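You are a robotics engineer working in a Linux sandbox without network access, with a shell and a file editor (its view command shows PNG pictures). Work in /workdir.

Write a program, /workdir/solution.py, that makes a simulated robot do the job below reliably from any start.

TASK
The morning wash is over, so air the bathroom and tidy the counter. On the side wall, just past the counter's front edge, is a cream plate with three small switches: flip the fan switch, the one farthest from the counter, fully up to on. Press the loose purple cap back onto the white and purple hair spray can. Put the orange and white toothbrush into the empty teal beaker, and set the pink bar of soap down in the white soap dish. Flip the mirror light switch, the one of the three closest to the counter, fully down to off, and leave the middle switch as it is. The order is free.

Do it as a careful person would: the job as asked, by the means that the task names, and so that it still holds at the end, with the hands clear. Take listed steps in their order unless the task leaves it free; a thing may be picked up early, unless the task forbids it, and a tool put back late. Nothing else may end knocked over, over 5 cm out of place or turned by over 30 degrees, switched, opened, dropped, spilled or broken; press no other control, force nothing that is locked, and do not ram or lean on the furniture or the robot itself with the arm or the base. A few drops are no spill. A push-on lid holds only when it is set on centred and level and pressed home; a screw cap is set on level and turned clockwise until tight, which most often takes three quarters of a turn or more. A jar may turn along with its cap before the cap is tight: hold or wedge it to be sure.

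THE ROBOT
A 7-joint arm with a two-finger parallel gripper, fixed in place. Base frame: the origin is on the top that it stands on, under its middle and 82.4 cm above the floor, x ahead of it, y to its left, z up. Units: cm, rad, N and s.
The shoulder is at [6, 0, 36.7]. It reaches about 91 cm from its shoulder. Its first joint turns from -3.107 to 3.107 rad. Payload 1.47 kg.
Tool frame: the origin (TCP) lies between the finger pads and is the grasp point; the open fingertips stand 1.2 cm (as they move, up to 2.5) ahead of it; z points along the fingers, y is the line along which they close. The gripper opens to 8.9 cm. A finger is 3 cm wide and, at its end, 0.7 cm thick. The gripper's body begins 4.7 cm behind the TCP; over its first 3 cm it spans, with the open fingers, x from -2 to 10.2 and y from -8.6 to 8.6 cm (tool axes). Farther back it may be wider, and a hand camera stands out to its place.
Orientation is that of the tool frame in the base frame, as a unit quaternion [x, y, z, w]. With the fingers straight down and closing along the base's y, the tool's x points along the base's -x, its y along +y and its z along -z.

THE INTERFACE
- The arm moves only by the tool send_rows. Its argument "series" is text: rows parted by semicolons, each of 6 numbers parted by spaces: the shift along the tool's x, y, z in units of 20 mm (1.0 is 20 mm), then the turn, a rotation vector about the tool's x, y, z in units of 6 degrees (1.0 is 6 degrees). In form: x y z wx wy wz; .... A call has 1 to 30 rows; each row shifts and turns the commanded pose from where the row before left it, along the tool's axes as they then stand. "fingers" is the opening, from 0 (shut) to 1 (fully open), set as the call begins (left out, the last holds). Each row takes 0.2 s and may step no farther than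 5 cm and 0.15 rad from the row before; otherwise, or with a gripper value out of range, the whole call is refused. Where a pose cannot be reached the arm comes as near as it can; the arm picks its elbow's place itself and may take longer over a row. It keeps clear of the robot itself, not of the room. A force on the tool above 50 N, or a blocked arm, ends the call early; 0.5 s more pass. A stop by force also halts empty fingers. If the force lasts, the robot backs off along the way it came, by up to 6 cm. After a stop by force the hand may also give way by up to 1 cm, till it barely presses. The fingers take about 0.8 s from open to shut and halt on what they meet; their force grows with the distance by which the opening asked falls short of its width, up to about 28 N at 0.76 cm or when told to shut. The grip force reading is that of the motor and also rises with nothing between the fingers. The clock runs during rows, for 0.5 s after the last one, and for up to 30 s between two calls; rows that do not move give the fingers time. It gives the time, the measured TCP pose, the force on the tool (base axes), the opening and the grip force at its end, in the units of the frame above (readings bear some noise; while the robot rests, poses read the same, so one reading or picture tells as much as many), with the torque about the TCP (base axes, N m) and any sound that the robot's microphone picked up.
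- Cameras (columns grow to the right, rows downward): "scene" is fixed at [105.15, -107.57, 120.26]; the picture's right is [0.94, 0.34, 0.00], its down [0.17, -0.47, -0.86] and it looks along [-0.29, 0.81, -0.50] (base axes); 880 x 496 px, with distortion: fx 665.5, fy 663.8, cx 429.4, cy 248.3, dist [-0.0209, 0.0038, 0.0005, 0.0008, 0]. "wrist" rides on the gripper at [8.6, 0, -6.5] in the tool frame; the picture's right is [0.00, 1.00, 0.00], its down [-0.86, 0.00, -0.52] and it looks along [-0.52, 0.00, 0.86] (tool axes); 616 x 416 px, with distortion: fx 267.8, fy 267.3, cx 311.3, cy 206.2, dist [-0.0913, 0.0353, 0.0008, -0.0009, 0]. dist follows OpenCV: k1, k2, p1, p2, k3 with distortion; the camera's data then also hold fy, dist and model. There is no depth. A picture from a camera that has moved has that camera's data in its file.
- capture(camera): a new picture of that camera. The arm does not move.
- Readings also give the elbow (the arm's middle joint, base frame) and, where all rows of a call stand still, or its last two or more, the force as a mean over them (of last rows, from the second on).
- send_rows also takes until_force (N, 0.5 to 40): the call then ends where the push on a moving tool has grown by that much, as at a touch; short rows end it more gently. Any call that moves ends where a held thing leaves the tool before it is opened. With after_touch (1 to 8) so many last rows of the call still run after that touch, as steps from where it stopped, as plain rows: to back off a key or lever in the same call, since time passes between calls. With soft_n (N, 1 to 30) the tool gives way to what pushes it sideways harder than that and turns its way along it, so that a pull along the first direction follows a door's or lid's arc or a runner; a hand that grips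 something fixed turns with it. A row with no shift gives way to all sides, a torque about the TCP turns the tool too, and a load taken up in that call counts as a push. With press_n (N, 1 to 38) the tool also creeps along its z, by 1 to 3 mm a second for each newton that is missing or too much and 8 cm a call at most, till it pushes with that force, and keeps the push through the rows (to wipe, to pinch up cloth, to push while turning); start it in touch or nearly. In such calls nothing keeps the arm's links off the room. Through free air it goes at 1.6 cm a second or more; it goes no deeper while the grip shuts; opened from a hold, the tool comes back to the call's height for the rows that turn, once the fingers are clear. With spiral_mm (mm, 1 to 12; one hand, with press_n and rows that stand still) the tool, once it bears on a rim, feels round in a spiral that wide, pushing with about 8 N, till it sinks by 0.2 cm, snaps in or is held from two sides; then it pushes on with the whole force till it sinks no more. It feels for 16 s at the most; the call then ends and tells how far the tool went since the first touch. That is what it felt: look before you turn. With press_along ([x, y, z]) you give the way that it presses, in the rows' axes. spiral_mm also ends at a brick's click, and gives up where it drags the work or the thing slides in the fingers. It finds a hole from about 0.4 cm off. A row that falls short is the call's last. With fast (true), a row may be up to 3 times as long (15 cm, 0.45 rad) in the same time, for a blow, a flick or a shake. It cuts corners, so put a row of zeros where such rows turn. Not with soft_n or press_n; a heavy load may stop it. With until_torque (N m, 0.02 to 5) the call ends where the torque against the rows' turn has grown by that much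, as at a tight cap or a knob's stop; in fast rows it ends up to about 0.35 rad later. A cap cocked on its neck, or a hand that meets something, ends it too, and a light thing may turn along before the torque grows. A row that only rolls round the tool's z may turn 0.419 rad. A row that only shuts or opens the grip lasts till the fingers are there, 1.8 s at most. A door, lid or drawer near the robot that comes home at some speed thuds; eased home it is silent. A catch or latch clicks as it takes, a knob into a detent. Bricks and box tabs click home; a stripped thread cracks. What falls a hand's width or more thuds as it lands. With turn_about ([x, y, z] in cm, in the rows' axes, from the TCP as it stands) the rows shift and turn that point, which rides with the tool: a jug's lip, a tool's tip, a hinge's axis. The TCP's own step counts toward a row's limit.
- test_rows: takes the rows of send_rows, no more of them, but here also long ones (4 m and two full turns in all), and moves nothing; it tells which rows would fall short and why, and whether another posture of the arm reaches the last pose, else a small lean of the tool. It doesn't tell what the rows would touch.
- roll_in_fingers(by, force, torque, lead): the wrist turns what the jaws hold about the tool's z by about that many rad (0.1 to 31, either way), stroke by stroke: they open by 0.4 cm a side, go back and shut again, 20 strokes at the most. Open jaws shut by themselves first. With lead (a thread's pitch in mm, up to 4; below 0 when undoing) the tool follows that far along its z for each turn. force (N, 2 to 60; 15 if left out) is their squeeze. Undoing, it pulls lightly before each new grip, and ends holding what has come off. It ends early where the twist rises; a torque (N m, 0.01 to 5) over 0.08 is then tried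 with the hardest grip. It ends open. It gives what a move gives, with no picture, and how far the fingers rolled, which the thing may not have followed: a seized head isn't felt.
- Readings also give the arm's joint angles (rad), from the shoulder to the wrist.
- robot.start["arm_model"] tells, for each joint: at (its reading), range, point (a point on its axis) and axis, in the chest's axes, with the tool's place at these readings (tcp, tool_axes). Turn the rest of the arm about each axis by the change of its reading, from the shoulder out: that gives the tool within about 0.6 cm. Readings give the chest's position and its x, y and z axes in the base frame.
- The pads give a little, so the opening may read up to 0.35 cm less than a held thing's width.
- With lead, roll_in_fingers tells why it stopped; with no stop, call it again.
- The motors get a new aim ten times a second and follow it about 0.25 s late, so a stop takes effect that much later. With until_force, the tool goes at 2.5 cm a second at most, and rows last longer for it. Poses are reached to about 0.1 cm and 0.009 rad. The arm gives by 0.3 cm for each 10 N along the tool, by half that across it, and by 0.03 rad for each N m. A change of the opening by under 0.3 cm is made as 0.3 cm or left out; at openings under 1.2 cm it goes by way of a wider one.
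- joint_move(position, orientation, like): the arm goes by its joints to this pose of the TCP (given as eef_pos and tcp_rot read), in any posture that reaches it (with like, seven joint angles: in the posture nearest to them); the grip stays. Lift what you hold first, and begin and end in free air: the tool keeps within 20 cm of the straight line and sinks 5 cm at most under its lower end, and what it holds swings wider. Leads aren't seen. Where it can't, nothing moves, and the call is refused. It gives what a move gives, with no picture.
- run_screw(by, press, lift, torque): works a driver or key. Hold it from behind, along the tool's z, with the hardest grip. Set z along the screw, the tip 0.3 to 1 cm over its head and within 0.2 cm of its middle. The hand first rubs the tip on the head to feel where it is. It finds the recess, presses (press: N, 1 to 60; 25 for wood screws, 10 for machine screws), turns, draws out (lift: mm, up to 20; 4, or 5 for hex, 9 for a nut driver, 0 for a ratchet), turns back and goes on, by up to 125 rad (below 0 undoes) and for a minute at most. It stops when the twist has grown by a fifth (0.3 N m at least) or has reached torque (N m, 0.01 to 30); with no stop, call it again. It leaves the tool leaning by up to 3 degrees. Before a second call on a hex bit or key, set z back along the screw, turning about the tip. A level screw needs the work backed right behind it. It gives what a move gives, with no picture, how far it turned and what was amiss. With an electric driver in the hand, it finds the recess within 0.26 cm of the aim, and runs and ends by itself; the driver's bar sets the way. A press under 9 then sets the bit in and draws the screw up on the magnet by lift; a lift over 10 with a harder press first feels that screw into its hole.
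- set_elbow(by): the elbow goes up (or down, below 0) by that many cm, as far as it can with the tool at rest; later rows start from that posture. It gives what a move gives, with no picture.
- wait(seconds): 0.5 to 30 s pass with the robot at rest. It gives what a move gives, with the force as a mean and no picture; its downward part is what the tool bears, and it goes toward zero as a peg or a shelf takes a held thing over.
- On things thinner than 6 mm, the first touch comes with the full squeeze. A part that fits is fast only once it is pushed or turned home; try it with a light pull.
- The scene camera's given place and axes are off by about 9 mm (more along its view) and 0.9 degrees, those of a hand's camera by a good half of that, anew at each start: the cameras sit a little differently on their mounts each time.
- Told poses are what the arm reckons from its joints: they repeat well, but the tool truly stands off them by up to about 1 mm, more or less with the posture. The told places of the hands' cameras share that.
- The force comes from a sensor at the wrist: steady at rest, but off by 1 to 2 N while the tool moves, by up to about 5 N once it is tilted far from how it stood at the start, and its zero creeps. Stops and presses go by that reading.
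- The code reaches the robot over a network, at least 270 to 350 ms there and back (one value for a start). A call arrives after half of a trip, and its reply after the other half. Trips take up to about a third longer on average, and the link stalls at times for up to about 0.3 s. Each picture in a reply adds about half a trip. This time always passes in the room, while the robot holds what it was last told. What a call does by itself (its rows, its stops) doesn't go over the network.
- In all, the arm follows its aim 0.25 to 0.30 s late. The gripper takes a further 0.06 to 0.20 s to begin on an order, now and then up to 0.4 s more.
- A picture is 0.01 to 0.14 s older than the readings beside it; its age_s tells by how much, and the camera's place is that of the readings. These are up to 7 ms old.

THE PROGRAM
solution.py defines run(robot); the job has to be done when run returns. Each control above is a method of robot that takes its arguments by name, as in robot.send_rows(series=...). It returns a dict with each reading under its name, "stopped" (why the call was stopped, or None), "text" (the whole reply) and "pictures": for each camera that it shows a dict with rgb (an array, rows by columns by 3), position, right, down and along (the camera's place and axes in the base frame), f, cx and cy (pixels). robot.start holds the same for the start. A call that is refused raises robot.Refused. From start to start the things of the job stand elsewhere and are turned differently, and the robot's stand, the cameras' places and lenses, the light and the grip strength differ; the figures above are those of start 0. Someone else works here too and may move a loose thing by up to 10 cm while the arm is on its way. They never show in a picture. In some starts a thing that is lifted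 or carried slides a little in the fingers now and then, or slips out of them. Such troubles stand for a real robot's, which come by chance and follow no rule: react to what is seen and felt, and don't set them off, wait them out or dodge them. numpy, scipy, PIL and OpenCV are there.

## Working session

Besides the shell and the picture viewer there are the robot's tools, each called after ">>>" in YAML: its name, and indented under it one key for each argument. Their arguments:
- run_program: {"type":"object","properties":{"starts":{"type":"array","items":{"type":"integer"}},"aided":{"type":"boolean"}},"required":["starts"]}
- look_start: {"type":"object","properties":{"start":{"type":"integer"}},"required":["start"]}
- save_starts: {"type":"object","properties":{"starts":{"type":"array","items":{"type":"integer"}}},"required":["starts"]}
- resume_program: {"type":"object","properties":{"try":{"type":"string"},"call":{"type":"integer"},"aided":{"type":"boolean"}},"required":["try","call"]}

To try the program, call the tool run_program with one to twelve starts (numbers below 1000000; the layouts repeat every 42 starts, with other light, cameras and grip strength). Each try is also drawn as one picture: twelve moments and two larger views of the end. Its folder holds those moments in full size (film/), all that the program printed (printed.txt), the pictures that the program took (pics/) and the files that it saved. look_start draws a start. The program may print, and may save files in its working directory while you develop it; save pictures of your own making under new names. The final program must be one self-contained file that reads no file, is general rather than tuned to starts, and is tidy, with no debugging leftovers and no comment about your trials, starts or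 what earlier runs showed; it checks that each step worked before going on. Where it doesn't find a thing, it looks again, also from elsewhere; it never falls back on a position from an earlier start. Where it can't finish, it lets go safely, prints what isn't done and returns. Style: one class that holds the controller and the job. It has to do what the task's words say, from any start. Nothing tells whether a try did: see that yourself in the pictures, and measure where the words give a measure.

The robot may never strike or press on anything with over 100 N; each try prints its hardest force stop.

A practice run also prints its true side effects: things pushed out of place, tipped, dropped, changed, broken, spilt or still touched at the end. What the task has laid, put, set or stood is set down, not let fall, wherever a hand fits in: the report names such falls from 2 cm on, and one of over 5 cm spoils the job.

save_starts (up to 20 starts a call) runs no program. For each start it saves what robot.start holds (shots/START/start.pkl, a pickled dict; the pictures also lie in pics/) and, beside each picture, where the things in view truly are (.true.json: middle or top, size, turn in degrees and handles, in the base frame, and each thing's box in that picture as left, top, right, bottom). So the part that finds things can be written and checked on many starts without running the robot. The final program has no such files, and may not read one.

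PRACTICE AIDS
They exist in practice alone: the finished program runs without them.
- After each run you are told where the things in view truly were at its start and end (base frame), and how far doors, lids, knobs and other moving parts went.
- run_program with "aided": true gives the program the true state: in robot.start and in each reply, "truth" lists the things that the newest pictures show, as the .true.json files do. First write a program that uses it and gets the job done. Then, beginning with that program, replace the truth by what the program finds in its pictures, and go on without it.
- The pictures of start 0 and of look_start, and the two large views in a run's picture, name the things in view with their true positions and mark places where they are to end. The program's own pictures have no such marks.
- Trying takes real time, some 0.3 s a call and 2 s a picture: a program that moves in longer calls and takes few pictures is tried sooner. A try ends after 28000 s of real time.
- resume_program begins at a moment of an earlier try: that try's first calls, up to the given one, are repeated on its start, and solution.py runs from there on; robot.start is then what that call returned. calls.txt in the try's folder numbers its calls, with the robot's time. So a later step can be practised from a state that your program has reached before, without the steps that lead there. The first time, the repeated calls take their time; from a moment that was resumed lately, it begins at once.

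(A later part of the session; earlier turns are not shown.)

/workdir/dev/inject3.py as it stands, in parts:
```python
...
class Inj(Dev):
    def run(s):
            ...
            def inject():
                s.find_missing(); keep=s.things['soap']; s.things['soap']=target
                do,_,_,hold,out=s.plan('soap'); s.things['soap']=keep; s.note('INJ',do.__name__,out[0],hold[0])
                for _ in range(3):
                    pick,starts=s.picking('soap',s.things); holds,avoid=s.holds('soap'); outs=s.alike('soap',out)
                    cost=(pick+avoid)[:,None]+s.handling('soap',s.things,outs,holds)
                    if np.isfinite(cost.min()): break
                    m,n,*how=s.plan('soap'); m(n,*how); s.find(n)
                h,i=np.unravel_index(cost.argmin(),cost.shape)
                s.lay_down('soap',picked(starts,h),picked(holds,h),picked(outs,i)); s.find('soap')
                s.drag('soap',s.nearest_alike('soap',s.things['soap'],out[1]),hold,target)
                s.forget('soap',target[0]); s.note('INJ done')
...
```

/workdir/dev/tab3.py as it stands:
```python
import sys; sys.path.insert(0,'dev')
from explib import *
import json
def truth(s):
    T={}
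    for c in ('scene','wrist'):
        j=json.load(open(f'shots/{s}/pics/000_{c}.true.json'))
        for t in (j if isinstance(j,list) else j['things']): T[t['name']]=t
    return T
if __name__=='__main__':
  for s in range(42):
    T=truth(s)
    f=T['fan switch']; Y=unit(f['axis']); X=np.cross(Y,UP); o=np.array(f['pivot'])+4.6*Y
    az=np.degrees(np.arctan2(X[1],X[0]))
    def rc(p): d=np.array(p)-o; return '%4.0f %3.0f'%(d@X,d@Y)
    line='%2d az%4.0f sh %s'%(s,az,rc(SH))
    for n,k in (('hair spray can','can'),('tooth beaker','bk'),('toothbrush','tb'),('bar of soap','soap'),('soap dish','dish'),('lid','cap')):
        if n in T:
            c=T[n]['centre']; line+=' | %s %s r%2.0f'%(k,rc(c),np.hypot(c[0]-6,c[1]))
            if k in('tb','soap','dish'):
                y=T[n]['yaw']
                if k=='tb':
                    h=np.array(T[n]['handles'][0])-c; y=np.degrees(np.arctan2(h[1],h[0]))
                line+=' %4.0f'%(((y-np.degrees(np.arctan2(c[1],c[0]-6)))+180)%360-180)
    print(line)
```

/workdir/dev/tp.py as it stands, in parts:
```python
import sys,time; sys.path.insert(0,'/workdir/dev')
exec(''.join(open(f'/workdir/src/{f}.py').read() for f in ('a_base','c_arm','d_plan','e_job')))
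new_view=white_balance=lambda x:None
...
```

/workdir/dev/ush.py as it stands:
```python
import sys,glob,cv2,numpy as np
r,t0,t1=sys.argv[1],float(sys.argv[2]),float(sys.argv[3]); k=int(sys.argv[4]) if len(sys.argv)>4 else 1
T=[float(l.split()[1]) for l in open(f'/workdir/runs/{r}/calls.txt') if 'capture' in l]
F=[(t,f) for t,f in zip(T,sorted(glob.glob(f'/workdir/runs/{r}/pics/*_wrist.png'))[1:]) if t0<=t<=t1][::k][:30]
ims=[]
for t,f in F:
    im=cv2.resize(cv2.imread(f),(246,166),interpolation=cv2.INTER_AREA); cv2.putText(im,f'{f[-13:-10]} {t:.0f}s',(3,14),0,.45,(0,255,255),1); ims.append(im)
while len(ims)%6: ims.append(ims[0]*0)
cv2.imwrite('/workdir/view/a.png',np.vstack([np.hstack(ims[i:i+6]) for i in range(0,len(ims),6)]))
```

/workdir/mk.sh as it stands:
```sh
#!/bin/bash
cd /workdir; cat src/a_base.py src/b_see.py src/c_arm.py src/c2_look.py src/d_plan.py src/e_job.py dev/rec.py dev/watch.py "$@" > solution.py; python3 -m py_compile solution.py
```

>>> run_program:
  starts: [274,252,246]
  aided: true

```text
start 274: the program crashed; ended at 513 s after 287 calls; force stops 0; side effects: none; picture: runs/077_start274/film.png
truly, at the start (base frame, cm): fan switch middle [92.0, 40.2, 32.0], turned to -26.0 degrees (shut -26.0, open 26.0); hair spray can middle [61.1, 55.6, 7.7], turned 72.0 degrees; toothbrush middle [52.0, 33.3, 0.8], turned 30.0 degrees; tooth beaker middle [45.1, 47.6, 5.0], turned 109.0 degrees; bar of soap middle [36.2, 38.2, 1.5], turned -52.0 degrees; soap dish middle [13.6, 25.2, 1.2], turned -36.0 degrees; mirror light switch middle [85.5, 46.7, 33.2], turned to 26.0 degrees (shut -26.0, open 26.0)
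truly, at the end (base frame, cm): fan switch middle [92.0, 40.2, 32.0], turned to -26.0 degrees (shut -26.0, open 26.0); hair spray can middle [61.1, 55.6, 7.7], turned 72.0 degrees; toothbrush middle [52.1, 33.2, 0.8], turned 29.0 degrees; tooth beaker middle [45.1, 47.6, 5.0], turned 109.0 degrees; bar of soap middle [36.2, 38.2, 1.5], turned -52.0 degrees; soap dish middle [13.6, 25.2, 1.2], turned -36.0 degrees; mirror light switch middle [85.5, 46.7, 33.2], turned to 26.0 degrees (shut -26.0, open 26.0); lid middle [56.6, 38.2, 2.9], turned 62.0 degrees; ceiling light switch middle [88.7, 43.4, 33.2], turned to 26.0 degrees (shut -26.0, open 26.0)
truly, parts that move: fan switch turns from -26 (shut) to 26 (open) degrees: -26 at the start, -26 to -26 on the way, -26 at the end; mirror light switch turns from -26 (shut) to 26 (open) degrees: 26 at the start, 26 to 26 on the way, 26 at the end; hair dryer switch slides from 0 (shut) to 30 (open) mm: -0 at the start, -0 to -0 on the way, -0 at the end; ceiling light switch turns from -26 (shut) to 26 (open) degrees: 26 at the start, 26 to 26 on the way, 26 at the end; toothbrush button slides from 0 (shut) to 2 (open) mm: -0 at the start, -0 to -0 on the way, -0 at the end; top right drawer slides from 0 (shut) to 420 (open) mm: 0 at the start, 0 to 0 on the way, 0 at the end; middle right drawer slides from 0 (shut) to 420 (open) mm: 0 at the start, 0 to 0 on the way, 0 at the end
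far None
drag cap from [56.  69.4  2.2] radius 85.5 tilt 40 closing to axis 90 goal [53.3 65.2  2.2]
 now [53.4 65.4  2.2]
back None
345 SETBACK the cap slipped out of the fingers
Traceback (most recent call last):
  File "solution.py", line 1660, in run
    try: j.run()
         ~~~~~^^
  File "solution.py", line 1656, in run
    print('slant',s.attempt(s.slant,tries=2)); s.force=True; print('back',s.attempt(s.one_move,tries=3)); s.force=False
                  ~~~~~~~~~^^^^^^^^^^^^^^^^^
  File "solution.py", line 1534, in attempt
    return step(*arguments)
  File "solution.py", line 1646, in slant
    s.find_missing(); holds=s.holds('fallen cap')[0]; starts=s.alike('cap',s.things['cap']); o,A=s.room
                                                                           ~~~~~~~~^^^^^^^
KeyError: 'cap'

start 252: the program ran to its end; ended at 950 s after 524 calls; force stops 0; side effects: none; picture: runs/077_start252/film.png
truly, at the start (base frame, cm): fan switch middle [91.9, 40.2, 32.0], turned to -26.0 degrees (shut -26.0, open 26.0); hair spray can middle [55.7, 42.7, 7.7], turned -50.0 degrees; toothbrush middle [41.1, 31.0, 0.8], turned 63.0 degrees; tooth beaker middle [65.1, 61.3, 5.0], turned -33.0 degrees; bar of soap middle [20.3, 23.1, 1.5], turned 139.0 degrees; soap dish middle [32.5, 38.2, 1.2], turned 45.0 degrees; mirror light switch middle [85.4, 46.7, 33.2], turned to 26.0 degrees (shut -26.0, open 26.0)
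truly, at the end (base frame, cm): fan switch middle [91.9, 40.2, 32.0], turned to -26.0 degrees (shut -26.0, open 26.0); hair spray can middle [55.8, 42.4, 7.7], turned -49.0 degrees; toothbrush middle [41.1, 31.0, 0.8], turned 63.0 degrees; tooth beaker middle [65.1, 61.3, 5.0], turned -33.0 degrees; bar of soap middle [20.3, 23.1, 1.5], turned 139.0 degrees; soap dish middle [32.5, 38.2, 1.2], turned 45.0 degrees; mirror light switch middle [85.4, 46.7, 33.2], turned to 26.0 degrees (shut -26.0, open 26.0); lid middle [55.8, 42.4, 14.4], turned 50.0 degrees; hairbrush middle [24.0, 44.6, 2.0], turned 49.0 degrees; ceiling light switch middle [88.7, 43.4, 33.2], turned to 26.0 degrees (shut -26.0, open 26.0); hair dryer plug middle [50.9, 79.2, 19.6], turned -45.0 degrees; top right drawer middle [44.6, 55.8, -15.2], slid to 0.0 (shut 0.0, open 42.0); hair dryer middle [11.3, 56.0, 2.6], turned -9.0 degrees; hair dryer cord middle [31.5, 71.8, 1.8]
truly, parts that move: fan switch turns from -26 (shut) to 26 (open) degrees: -26 at the start, -26 to -26 on the way, -26 at the end; mirror light switch turns from -26 (shut) to 26 (open) degrees: 26 at the start, 26 to 26 on the way, 26 at the end; ceiling light switch turns from -26 (shut) to 26 (open) degrees: 26 at the start, 26 to 26 on the way, 26 at the end; hair dryer switch slides from 0 (shut) to 30 (open) mm: -0 at the start, -0 to -0 on the way, -0 at the end; top right drawer slides from 0 (shut) to 420 (open) mm: 0 at the start, 0 to 0 on the way, 0 at the end; middle right drawer slides from 0 (shut) to 420 (open) mm: 0 at the start, 0 to 0 on the way, 0 at the end; toothbrush button slides from 0 (shut) to 2 (open) mm: -0 at the start, -0 to -0 on the way, -0 at the end
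far None
drag cap from [56.8 70.2  2.2] radius 86.6 tilt 48 closing to axis 90 goal [54.9 65.6  2.2]
 now [54.9 65.6  2.2]
back None
341 SETBACK the cap slipped out of the fingers
slant None
drag cap from [52.3 64.   2.4] radius 79.0 tilt 24 closing to axis 44 goal [47.7 62.1  2.4]
 now [47.8 62.4  2.4]
back None
None

start 246: the program ran to its end; ended at 832 s after 457 calls; force stops 0; side effects: none; picture: runs/077_start246/film.png
truly, at the start (base frame, cm): fan switch middle [93.4, -36.6, 32.0], turned to -26.0 degrees (shut -26.0, open 26.0); hair spray can middle [86.7, -10.5, 7.7], turned -32.0 degrees; toothbrush middle [68.3, -9.6, 0.8], turned 18.0 degrees; tooth beaker middle [70.0, 4.0, 5.0], turned -134.0 degrees; bar of soap middle [25.2, -4.2, 1.5], turned -153.0 degrees; soap dish middle [42.8, -2.9, 1.2], turned 50.0 degrees; mirror light switch middle [93.4, -27.4, 33.2], turned to 26.0 degrees (shut -26.0, open 26.0)
truly, at the end (base frame, cm): fan switch middle [93.4, -36.6, 32.0], turned to -26.0 degrees (shut -26.0, open 26.0); hair spray can middle [86.7, -10.6, 7.7], turned -32.0 degrees; toothbrush middle [68.3, -9.6, 0.8], turned 18.0 degrees; tooth beaker middle [70.0, 4.0, 5.0], turned -134.0 degrees; bar of soap middle [25.2, -4.2, 1.5], turned -153.0 degrees; soap dish middle [42.8, -2.9, 1.2], turned 50.0 degrees; mirror light switch middle [93.4, -27.4, 33.2], turned to 26.0 degrees (shut -26.0, open 26.0); lid middle [86.7, -10.6, 14.4], turned 84.0 degrees; ceiling light switch middle [93.4, -32.0, 33.2], turned to 26.0 degrees (shut -26.0, open 26.0); top right drawer middle [70.9, 7.9, -15.2], slid to 0.0 (shut 0.0, open 42.0)
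truly, parts that move: fan switch turns from -26 (shut) to 26 (open) degrees: -26 at the start, -26 to -26 on the way, -26 at the end; mirror light switch turns from -26 (shut) to 26 (open) degrees: 26 at the start, 26 to 26 on the way, 26 at the end; hair dryer switch slides from 0 (shut) to 30 (open) mm: -0 at the start, -0 to -0 on the way, -0 at the end; ceiling light switch turns from -26 (shut) to 26 (open) degrees: 26 at the start, 26 to 26 on the way, 26 at the end; toothbrush button slides from 0 (shut) to 2 (open) mm: -0 at the start, -0 to -0 on the way, -0 at the end; top right drawer slides from 0 (shut) to 420 (open) mm: 0 at the start, 0 to 0 on the way, 0 at the end; middle right drawer slides from 0 (shut) to 420 (open) mm: 0 at the start, 0 to 0 on the way, 0 at the end
far None
drag cap from [85.6  8.9  2.2] radius 80.1 tilt 24 closing to axis 90 goal [82.8 13.1  2.2]
 now [82.6 13.2  2.2]
back None
slant None
drag cap from [83.   6.   2.4] radius 77.2 tilt 24 closing to axis 23 goal [84.9 10.6  2.4]
 now [84.2 10.9  2.4]
back None
None
```

```bash
cd /workdir && for s in 274 252; do awk '$2>=328 && $2<=347 && /command/' runs/077_start$s/trace.txt | sed 's/q\[[^]]*\]//' | cut -c1-150; echo; done; sed -n '/SETBACK/,$p' runs/077_start274/notes.txt | head -12 | cut -c1-160; python3 dev/ush.py 077_start274 346 440 1
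```

```text
168 328 command<rest<glide wait  p[52.42 65.    4.16]  F[ 1.  -1.8  0.2] g6.44 
169 330 command<<genexpr><glide send {'until_force': 6} p[52.3  65.05  3.05]  F[ 0.9 -1.9  0.3] g6.44 
170 331 command<rest<glide wait  p[52.32 65.03  3.06]  F[ 1.1 -1.8  0.2] g6.44 
171 333 command<set_gap<take send {'fingers': 0.0} p[52.32 65.03  3.07]  F[ 0.9 -1.9  0.3] g4.56 
172 335 command<rest<set_gap wait  p[52.32 65.03  3.07]  F[ 1.  -1.9  0.4] g4.56 
173 337 command<<genexpr><glide send {'until_force': 15} p[52.28 64.97  6.06]  F[ 1.  -1.8  0.1] g4.56 
174 338 command<rest<glide wait  p[52.28 64.99  6.07]  F[ 1.  -1.7  0.2] g4.56 
175 342 command<<genexpr><glide send  p[52.3  65.03 22.12]  F[ 1.1 -1.9  0.2] g4.56 
176 343 command<rest<glide wait  p[52.29 65.04 22.11]  F[ 1.1 -1.8  0.2] g4.56 
177 345 command<swing<travel join [ 1.22  0.98 -0.3   1.19 -1.01  0.53  0.88] p[53.28 64.43 22.63]  F[ 0.8 -1.5  0.2] g0.11 the held thing left the to

172 329 command<<genexpr><glide send  p[54.48 64.83 22.06]  F[ 0.2 -0.9  0. ] g4.57 
173 330 command<rest<glide wait  p[54.49 64.85 22.08]  F[ 0.  -0.7 -0.1] g4.57 
174 332 command<swing<travel join [ 0.82  0.93  0.12  1.31 -0.42 -0.01 -0.39] p[54.25 66.61 26.21]  F[ 0.1 -0.8 -0.5] g4.57 
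175 334 command<swing<travel join [ 0.9   0.89  0.07  1.21 -0.44  0.28 -0.92] p[53.51 66.75 27.8 ]  F[ 0.  -0.6 -0.6] g4.57 
176 335 command<swing<travel join [ 0.98  0.91  0.01  1.12 -0.47  0.58 -1.45] p[52.26 65.32 25.98]  F[ 0.  -0.4 -0.2] g4.57 
177 337 command<swing<travel join [ 1.07  0.97 -0.04  1.03 -0.49  0.87 -1.98] p[50.47 62.5  22.33]  F[-0.3 -0.7 -0.2] g4.57 
178 338 command<rest<travel wait  p[50.45 62.51 22.29]  F[-0.3 -0.7  0. ] g4.57 
180 341 command<<genexpr><glide send {'until_force': 6} p[50.48 62.49 20.16]  F[-0.3 -0.2  0.4] g1.40 stopped in row 5: the held thing left the tool; 
181 342 command<<genexpr><glide send  p[50.47 62.5  21.82]  F[-0.3 -0.9  0. ] g0.00 
182 343 command<rest<glide wait  p[50.47 62.49 21.78]  F[ 0.  -0.7  0.1] g0.00 
183 346 command<swing<travel join [ 0.82  0.77  0.04  1.26  0.26  0.86 -0.87] p[50.49 56.61 24.  ]  F[ 0.2 -0.2  0.1] g0.00 
184 347 command<rest<travel wait  p[50.49 56.52 24.  ]  F[ 0.1 -0.3  0.2] g0.00 

345 SETBACK the cap slipped out of the fingers
349 T MOVED cap [  3.4 -26.9   0.8] tilt 23 tcp [-5.06 -3.6  21.91]
349 pic 33 find
349 look beaker 0.95 1.0 [ 0.   -0.05  0.  ]
349 look can 0.99 1.0 [0. 0. 0.]
349 T err can 0.38 beaker 0.12 brush 0.40 soap 0.34 dish 0.57
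349 search cap 12.3 0.3 1.0
349 search cap 0.0 0.73 1.0
353 pic 34 find
357 pic 35 find
361 pic 36 find
366 pic 37 find
```

View /workdir/view/a.png

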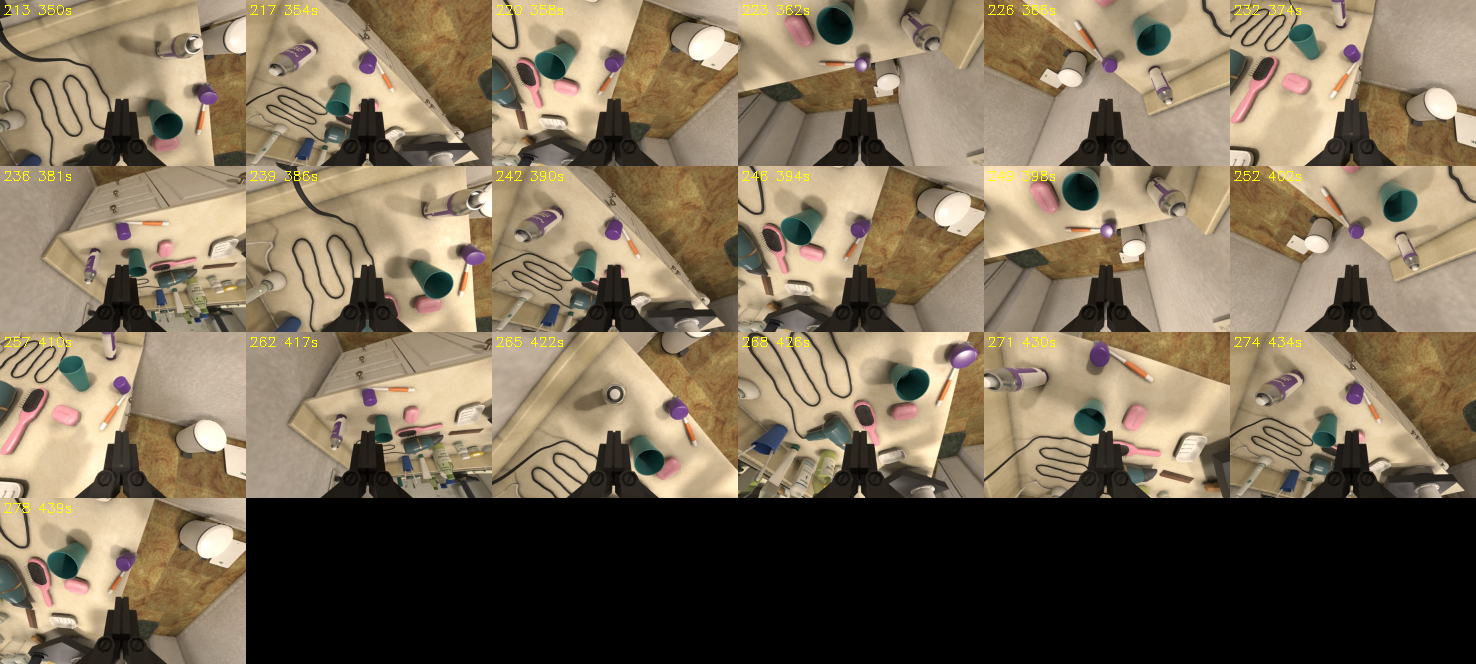

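```bash
cd /workdir && sed -i "s/do,_,_,hold,out=s.plan('soap')/do,_,_,hold,out,gap=s.plan('soap')/; s/,hold,target)$/,hold,target,gap)/" dev/inject3.py && grep -n "gap" dev/inject3.py | cut -c1-140; export OMP_NUM_THREADS=1 OPENBLAS_NUM_THREADS=1
mkdir -p /tmp/oldv && rm -rf /tmp/oldv/* && cp dev/mc.py dev/mc2.py dev/tab3.py /tmp/oldv/ && sed "s#/workdir/src/#/workdir/old/src_072/#; s#'/workdir/dev'#'/tmp/oldv'#" dev/tp.py > /tmp/oldv/tp.py
(timeout 560 python3 dev/mc2.py soap 126 21 > /tmp/mc_a.txt 2>&1 & timeout 560 python3 /tmp/oldv/mc2.py soap 126 21 > /tmp/mc_b.txt 2>&1; wait); tail -n 6 /tmp/mc_a.txt /tmp/mc_b.txt | cut -c1-250; ./mk.sh dev/inject3.py
```

```text
12:                do,_,_,hold,out,gap=s.plan('soap'); s.things['soap']=keep; s.note('INJ',do.__name__,out[0],hold[0])
20:                s.drag('soap',s.nearest_alike('soap',s.things['soap'],out[1]),hold,target,gap)
==> /tmp/mc_a.txt <==
11 [ 7.7 15.8] -36 stand -3.0  NONE
20 [10.2 19.4] 164 stand -3.0  NONE
8 [14.1 10.6] 15 stand -0.2  NONE
32 [14.5  8.3] 126 stand 0.2  NONE
40 [ 7.4 25.6] -2 stand 3.1  NONE
soap ok 119 of 126 136s {'push:soap': 18, 'lay_down:soap': 4, '': 87, 'drag:soap': 14, 'push:dish': 3}

==> /tmp/mc_b.txt <==
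11 [ 7.7 15.8] -36 stand -3.0  NONE
20 [10.2 19.4] 164 stand -3.0  NONE
8 [14.1 10.6] 15 stand -0.2  NONE
32 [14.5  8.3] 126 stand 0.2  NONE
40 [ 7.4 25.6] -2 stand 3.1  NONE
soap ok 119 of 126 273s {'push:soap': 18, 'lay_down:soap': 4, '': 87, 'drag:soap': 14, 'push:dish': 3}
```

>>> run_program:
  starts: [256,272]
  aided: true

```text
start 256: the program ran to its end; ended at 378 s after 202 calls; force stops 0; side effects: none; picture: runs/078_start256/film.png
truly, at the start (base frame, cm): fan switch middle [88.4, -36.6, 32.0], turned to -26.0 degrees (shut -26.0, open 26.0); hair spray can middle [82.3, 3.8, 7.7], turned 59.0 degrees; toothbrush middle [50.4, -7.1, 0.8], turned 165.0 degrees; tooth beaker middle [70.8, -7.5, 5.0], turned 128.0 degrees; bar of soap middle [22.7, 7.4, 1.5], turned 86.0 degrees; soap dish middle [34.7, -5.4, 1.2], turned 85.0 degrees; mirror light switch middle [88.4, -27.4, 33.2], turned to 26.0 degrees (shut -26.0, open 26.0)
truly, at the end (base frame, cm): fan switch middle [88.4, -36.6, 32.0], turned to -26.0 degrees (shut -26.0, open 26.0); hair spray can middle [82.3, 3.8, 7.7], turned 59.0 degrees; toothbrush middle [50.4, -7.1, 0.8], turned 165.0 degrees; tooth beaker middle [70.8, -7.5, 5.0], turned 128.0 degrees; bar of soap middle [34.7, -5.4, 2.4], turned -94.0 degrees; soap dish middle [34.7, -5.4, 1.2], turned 85.0 degrees; mirror light switch middle [88.4, -27.4, 33.2], turned to 26.0 degrees (shut -26.0, open 26.0); hairbrush middle [43.5, 14.6, 2.0], turned 4.0 degrees; dryer nozzle middle [33.5, 23.7, 2.8], turned -54.0 degrees; hair dryer middle [42.6, 31.6, 2.6], turned -54.0 degrees; refill cap middle [30.0, 38.5, 18.9], turned -6.0 degrees; comb middle [17.0, 25.5, 0.2], turned -7.0 degrees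; soap refill bottle middle [30.0, 38.5, 9.8], turned -6.0 degrees; lid middle [75.0, 8.0, 2.1], turned 0.0 degrees
truly, parts that move: fan switch turns from -26 (shut) to 26 (open) degrees: -26 at the start, -26 to -26 on the way, -26 at the end; mirror light switch turns from -26 (shut) to 26 (open) degrees: 26 at the start, 26 to 26 on the way, 26 at the end; hair dryer switch slides from 0 (shut) to 30 (open) mm: -0 at the start, -0 to -0 on the way, -0 at the end; ceiling light switch turns from -26 (shut) to 26 (open) degrees: 26 at the start, 26 to 26 on the way, 26 at the end; top right drawer slides from 0 (shut) to 420 (open) mm: 0 at the start, 0 to 0 on the way, 0 at the end; shampoo bottle flip lid turns from 0 (shut) to 150 (open) degrees: -0 at the start, -0 to -0 on the way, -0 at the end; right cupboard door turns from 0 (shut) to 105 (open) degrees: 0 at the start, 0 to 0 on the way, 0 at the end
inject (14.9, 13.5, 82) None
None

start 272: the program ran to its end; ended at 409 s after 220 calls; force stops 0; side effects: none; picture: runs/078_start272/film.png
truly, at the start (base frame, cm): fan switch middle [84.9, 33.1, 32.0], turned to -26.0 degrees (shut -26.0, open 26.0); hair spray can middle [47.9, 41.4, 7.7], turned 68.0 degrees; toothbrush middle [58.5, 40.8, 0.8], turned -145.0 degrees; tooth beaker middle [38.1, 49.1, 5.0], turned 128.0 degrees; bar of soap middle [18.1, 19.7, 1.5], turned 164.0 degrees; soap dish middle [35.3, 21.6, 1.2], turned 36.0 degrees; mirror light switch middle [78.4, 39.6, 33.2], turned to 26.0 degrees (shut -26.0, open 26.0)
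truly, at the end (base frame, cm): fan switch middle [84.9, 33.1, 32.0], turned to -26.0 degrees (shut -26.0, open 26.0); hair spray can middle [47.9, 41.4, 7.7], turned 68.0 degrees; toothbrush middle [58.5, 40.8, 0.8], turned -145.0 degrees; tooth beaker middle [38.1, 49.1, 5.0], turned 128.0 degrees; bar of soap middle [35.6, 21.5, 2.4], turned -144.0 degrees; soap dish middle [35.3, 21.6, 1.2], turned 36.0 degrees; mirror light switch middle [78.4, 39.6, 33.2], turned to 26.0 degrees (shut -26.0, open 26.0); hairbrush middle [16.9, 37.5, 2.0], turned 49.0 degrees; dryer nozzle middle [3.4, 36.9, 2.8], turned -9.0 degrees; lid middle [43.8, 55.2, 2.1], turned 45.0 degrees; hair dryer middle [4.2, 49.0, 2.6], turned -9.0 degrees
truly, parts that move: fan switch turns from -26 (shut) to 26 (open) degrees: -26 at the start, -26 to -26 on the way, -26 at the end; mirror light switch turns from -26 (shut) to 26 (open) degrees: 26 at the start, 26 to 26 on the way, 26 at the end; ceiling light switch turns from -26 (shut) to 26 (open) degrees: 26 at the start, 26 to 26 on the way, 26 at the end; top right drawer slides from 0 (shut) to 420 (open) mm: 0 at the start, 0 to 0 on the way, 0 at the end; hair dryer switch slides from 0 (shut) to 30 (open) mm: -0 at the start, -0 to -0 on the way, -0 at the end; right cupboard door turns from 0 (shut) to 105 (open) degrees: 0 at the start, 0 to 0 on the way, 0 at the end
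inject (15, 14.5, 164) None
None
```

```bash
cd /workdir && python3 dev/strip.py solution.py && wc solution.py && python3 -m py_compile solution.py && diff old/solution_072.py solution.py
```

```text
1553 lines; long: [(1122, 121)]
 1552 10360 80532 solution.py
54a55,56
> # What may be shifted along the counter to get at each thing; the cap itself only as a last resort.
> MAKE_ROOM = {"cap": ("beaker", "cap"), "soap": ("soap", "dish"), "brush": ("beaker",)}
1093,1094c1095,1096
<     def dragging(self, goal):
<         """How hard it is to reach in for the soap and drag it to the goal, and the tool's pose in its frame.
---
>     def dragging(self, name, goal):
>         """How hard it is to reach in for a thing and drag it to the goal, the hold for that, and the opening.
1096c1098,1099
<         The fingers take it by its sides or by its ends, and may get under the stand's overhang for that.
---
>         The fingers take the soap by its sides or by its ends, and may get under the stand's overhang for that.
>         The cap they pinch from any side, however it lies, and with their very tips if need be.
1098,1107c1101,1113
<         start, around, options = self.things["soap"], self.others("soap"), []
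<         side, tilt, across = grid((0, np.pi), np.radians(np.arange(-64, 65, 8)), np.linspace(-0.8, 0.8, 5))
<         # The pads meet the soap's middle this far behind their tips, when those just clear the counter.
<         inset = (1.25 - 1.5 * abs(np.sin(tilt)) - across * np.sin(tilt)) / np.cos(tilt)
<         for yaw, width, gap in ((0, 5.5, APPROACH_GAP["soap"]), (np.pi / 2, 8.4, FULL_GAP)):
<             R, spot = pointing(yaw + side, tilt), np.c_[across, 0 * across, fingertip(width) - inset]
<             holds = compose((middle_of("soap", NO_CHANGE), R), (-spot, np.eye(3)))
<             first, last = compose(start, holds), compose(goal, holds)
<             cost = np.where(inset > 0.6, across ** 2 + tilt ** 2, np.inf)
<             cost += sum(self.effort(drawn_back(tools, REACH_IN), gap, around, CRUISE) for tools in (first, last))
---
>         start, around, options = self.things[name], self.others(name), []
>         middle, shift = middle_of(name, start), goal[0] - start[0]
>         if name == "soap":
>             grips = [(heading(start[1]), 5.5, APPROACH_GAP[name]), (heading(start[1]) + np.pi / 2, 8.4, FULL_GAP)]
>         else:
>             grips = [(bearing(middle) + yaw, 4.8, 7.4) for yaw in np.arange(8) * np.pi / 8]
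>         side, tilt, across, depth = grid((0, np.pi), np.radians(np.arange(-64, 65, 8)), np.linspace(-0.8, 0.8, 5),
>                                          (1.5,) if name == "soap" else (1.5, 0.75, 0.0, -0.7))
>         # The pads meet the thing's middle this far behind their tips, when those just clear the counter.
>         deepest = (middle[2] - 0.25 - 1.5 * abs(np.sin(tilt)) - across * np.sin(tilt)) / np.cos(tilt)
>         for yaw, width, gap in grips:
>             spot = np.c_[across, 0 * across, fingertip(width) - np.minimum(depth, deepest)]
>             first = compose((middle, pointing(yaw + side, tilt)), (-spot, np.eye(3)))
1109c1115,1117
<             path += [(first[0] + share * (last[0] - first[0]), first[1]) for share in (0.25, 0.5, 1)]
---
>             path += [(first[0] + share * shift, first[1]) for share in (0.25, 0.5, 1)]
>             q, strain = postures(*first)
>             ok = np.flatnonzero((deepest > 0.6) & np.isfinite(strain) & (self.arm_clearance(q, around) > 0.4))
1111,1112c1119,1123
<                 cost[self.clearance(*tools, balls, around, floor, from_side=True) < 0.4] = np.inf
<             options.append((cost.min() / 2, picked(holds, cost.argmin())))
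---
>                 ok = ok[self.clearance(*picked(tools, ok), balls, around, floor, from_side=True) > 0.4]
>             cost = np.full(len(tilt), np.inf)
>             cost[ok] = (across ** 2 + tilt ** 2 + 4 * (1.5 - depth))[ok] + sum(
>                 self.effort(drawn_back(picked(tools, ok), REACH_IN), gap, around, CRUISE) for tools in (first, path[-1]))
>             options.append((cost.min() / 2, compose(invert(start), picked(first, cost.argmin())), gap))
1147,1148c1158,1159
<         for other in ("soap", "dish") if name == "soap" else ("beaker",):
<             if cost < 9 or other not in self.things:
---
>         for other in MAKE_ROOM[name]:
>             if cost < (np.inf if other == "cap" else 9) or other not in self.things:
1170,1171c1181,1183
<             cost, hold = self.dragging(goal)
<             return cost + 4, (self.drag, name, self.things[name], hold, goal)
---
>         if name in HOME:
>             cost, hold, gap = self.dragging(name, goal)
>             return cost + 4, (self.drag, name, self.things[name], hold, goal, gap)
1312,1314c1324,1326
<     def drag(self, name, start, hold, goal):
<         """Reach in along the fingers and drag the soap out. By its ends it only just fits between them."""
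<         planned, gap = dict(self.things), FULL_GAP if abs(hold[1][0, 1]) > 0.5 else APPROACH_GAP[name]
---
>     def drag(self, name, start, hold, goal, gap):
>         """Reach in along the fingers and drag a thing out to where it can be picked up."""
>         planned = dict(self.things)
```

```bash
cd /workdir && grep -n "drawn_back(picked(tools, ok)" -B6 -A4 src/d_plan.py
```

```text
159-            q, strain = postures(*first)
160-            ok = np.flatnonzero((deepest > 0.6) & np.isfinite(strain) & (self.arm_clearance(q, around) > 0.4))
161-            for tools, (balls, floor) in itertools.product(path, ((hand_balls(gap), True), (finger_balls(gap), False))):
162-                ok = ok[self.clearance(*picked(tools, ok), balls, around, floor, from_side=True) > 0.4]
163-            cost = np.full(len(tilt), np.inf)
164-            cost[ok] = (across ** 2 + tilt ** 2 + 4 * (1.5 - depth))[ok] + sum(
165:                self.effort(drawn_back(picked(tools, ok), REACH_IN), gap, around, CRUISE) for tools in (first, path[-1]))
166-            options.append((cost.min() / 2, compose(invert(start), picked(first, cost.argmin())), gap))
167-        return min(options, key=lambda option: option[0])
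168-
169-    def righting(self, holds):
```

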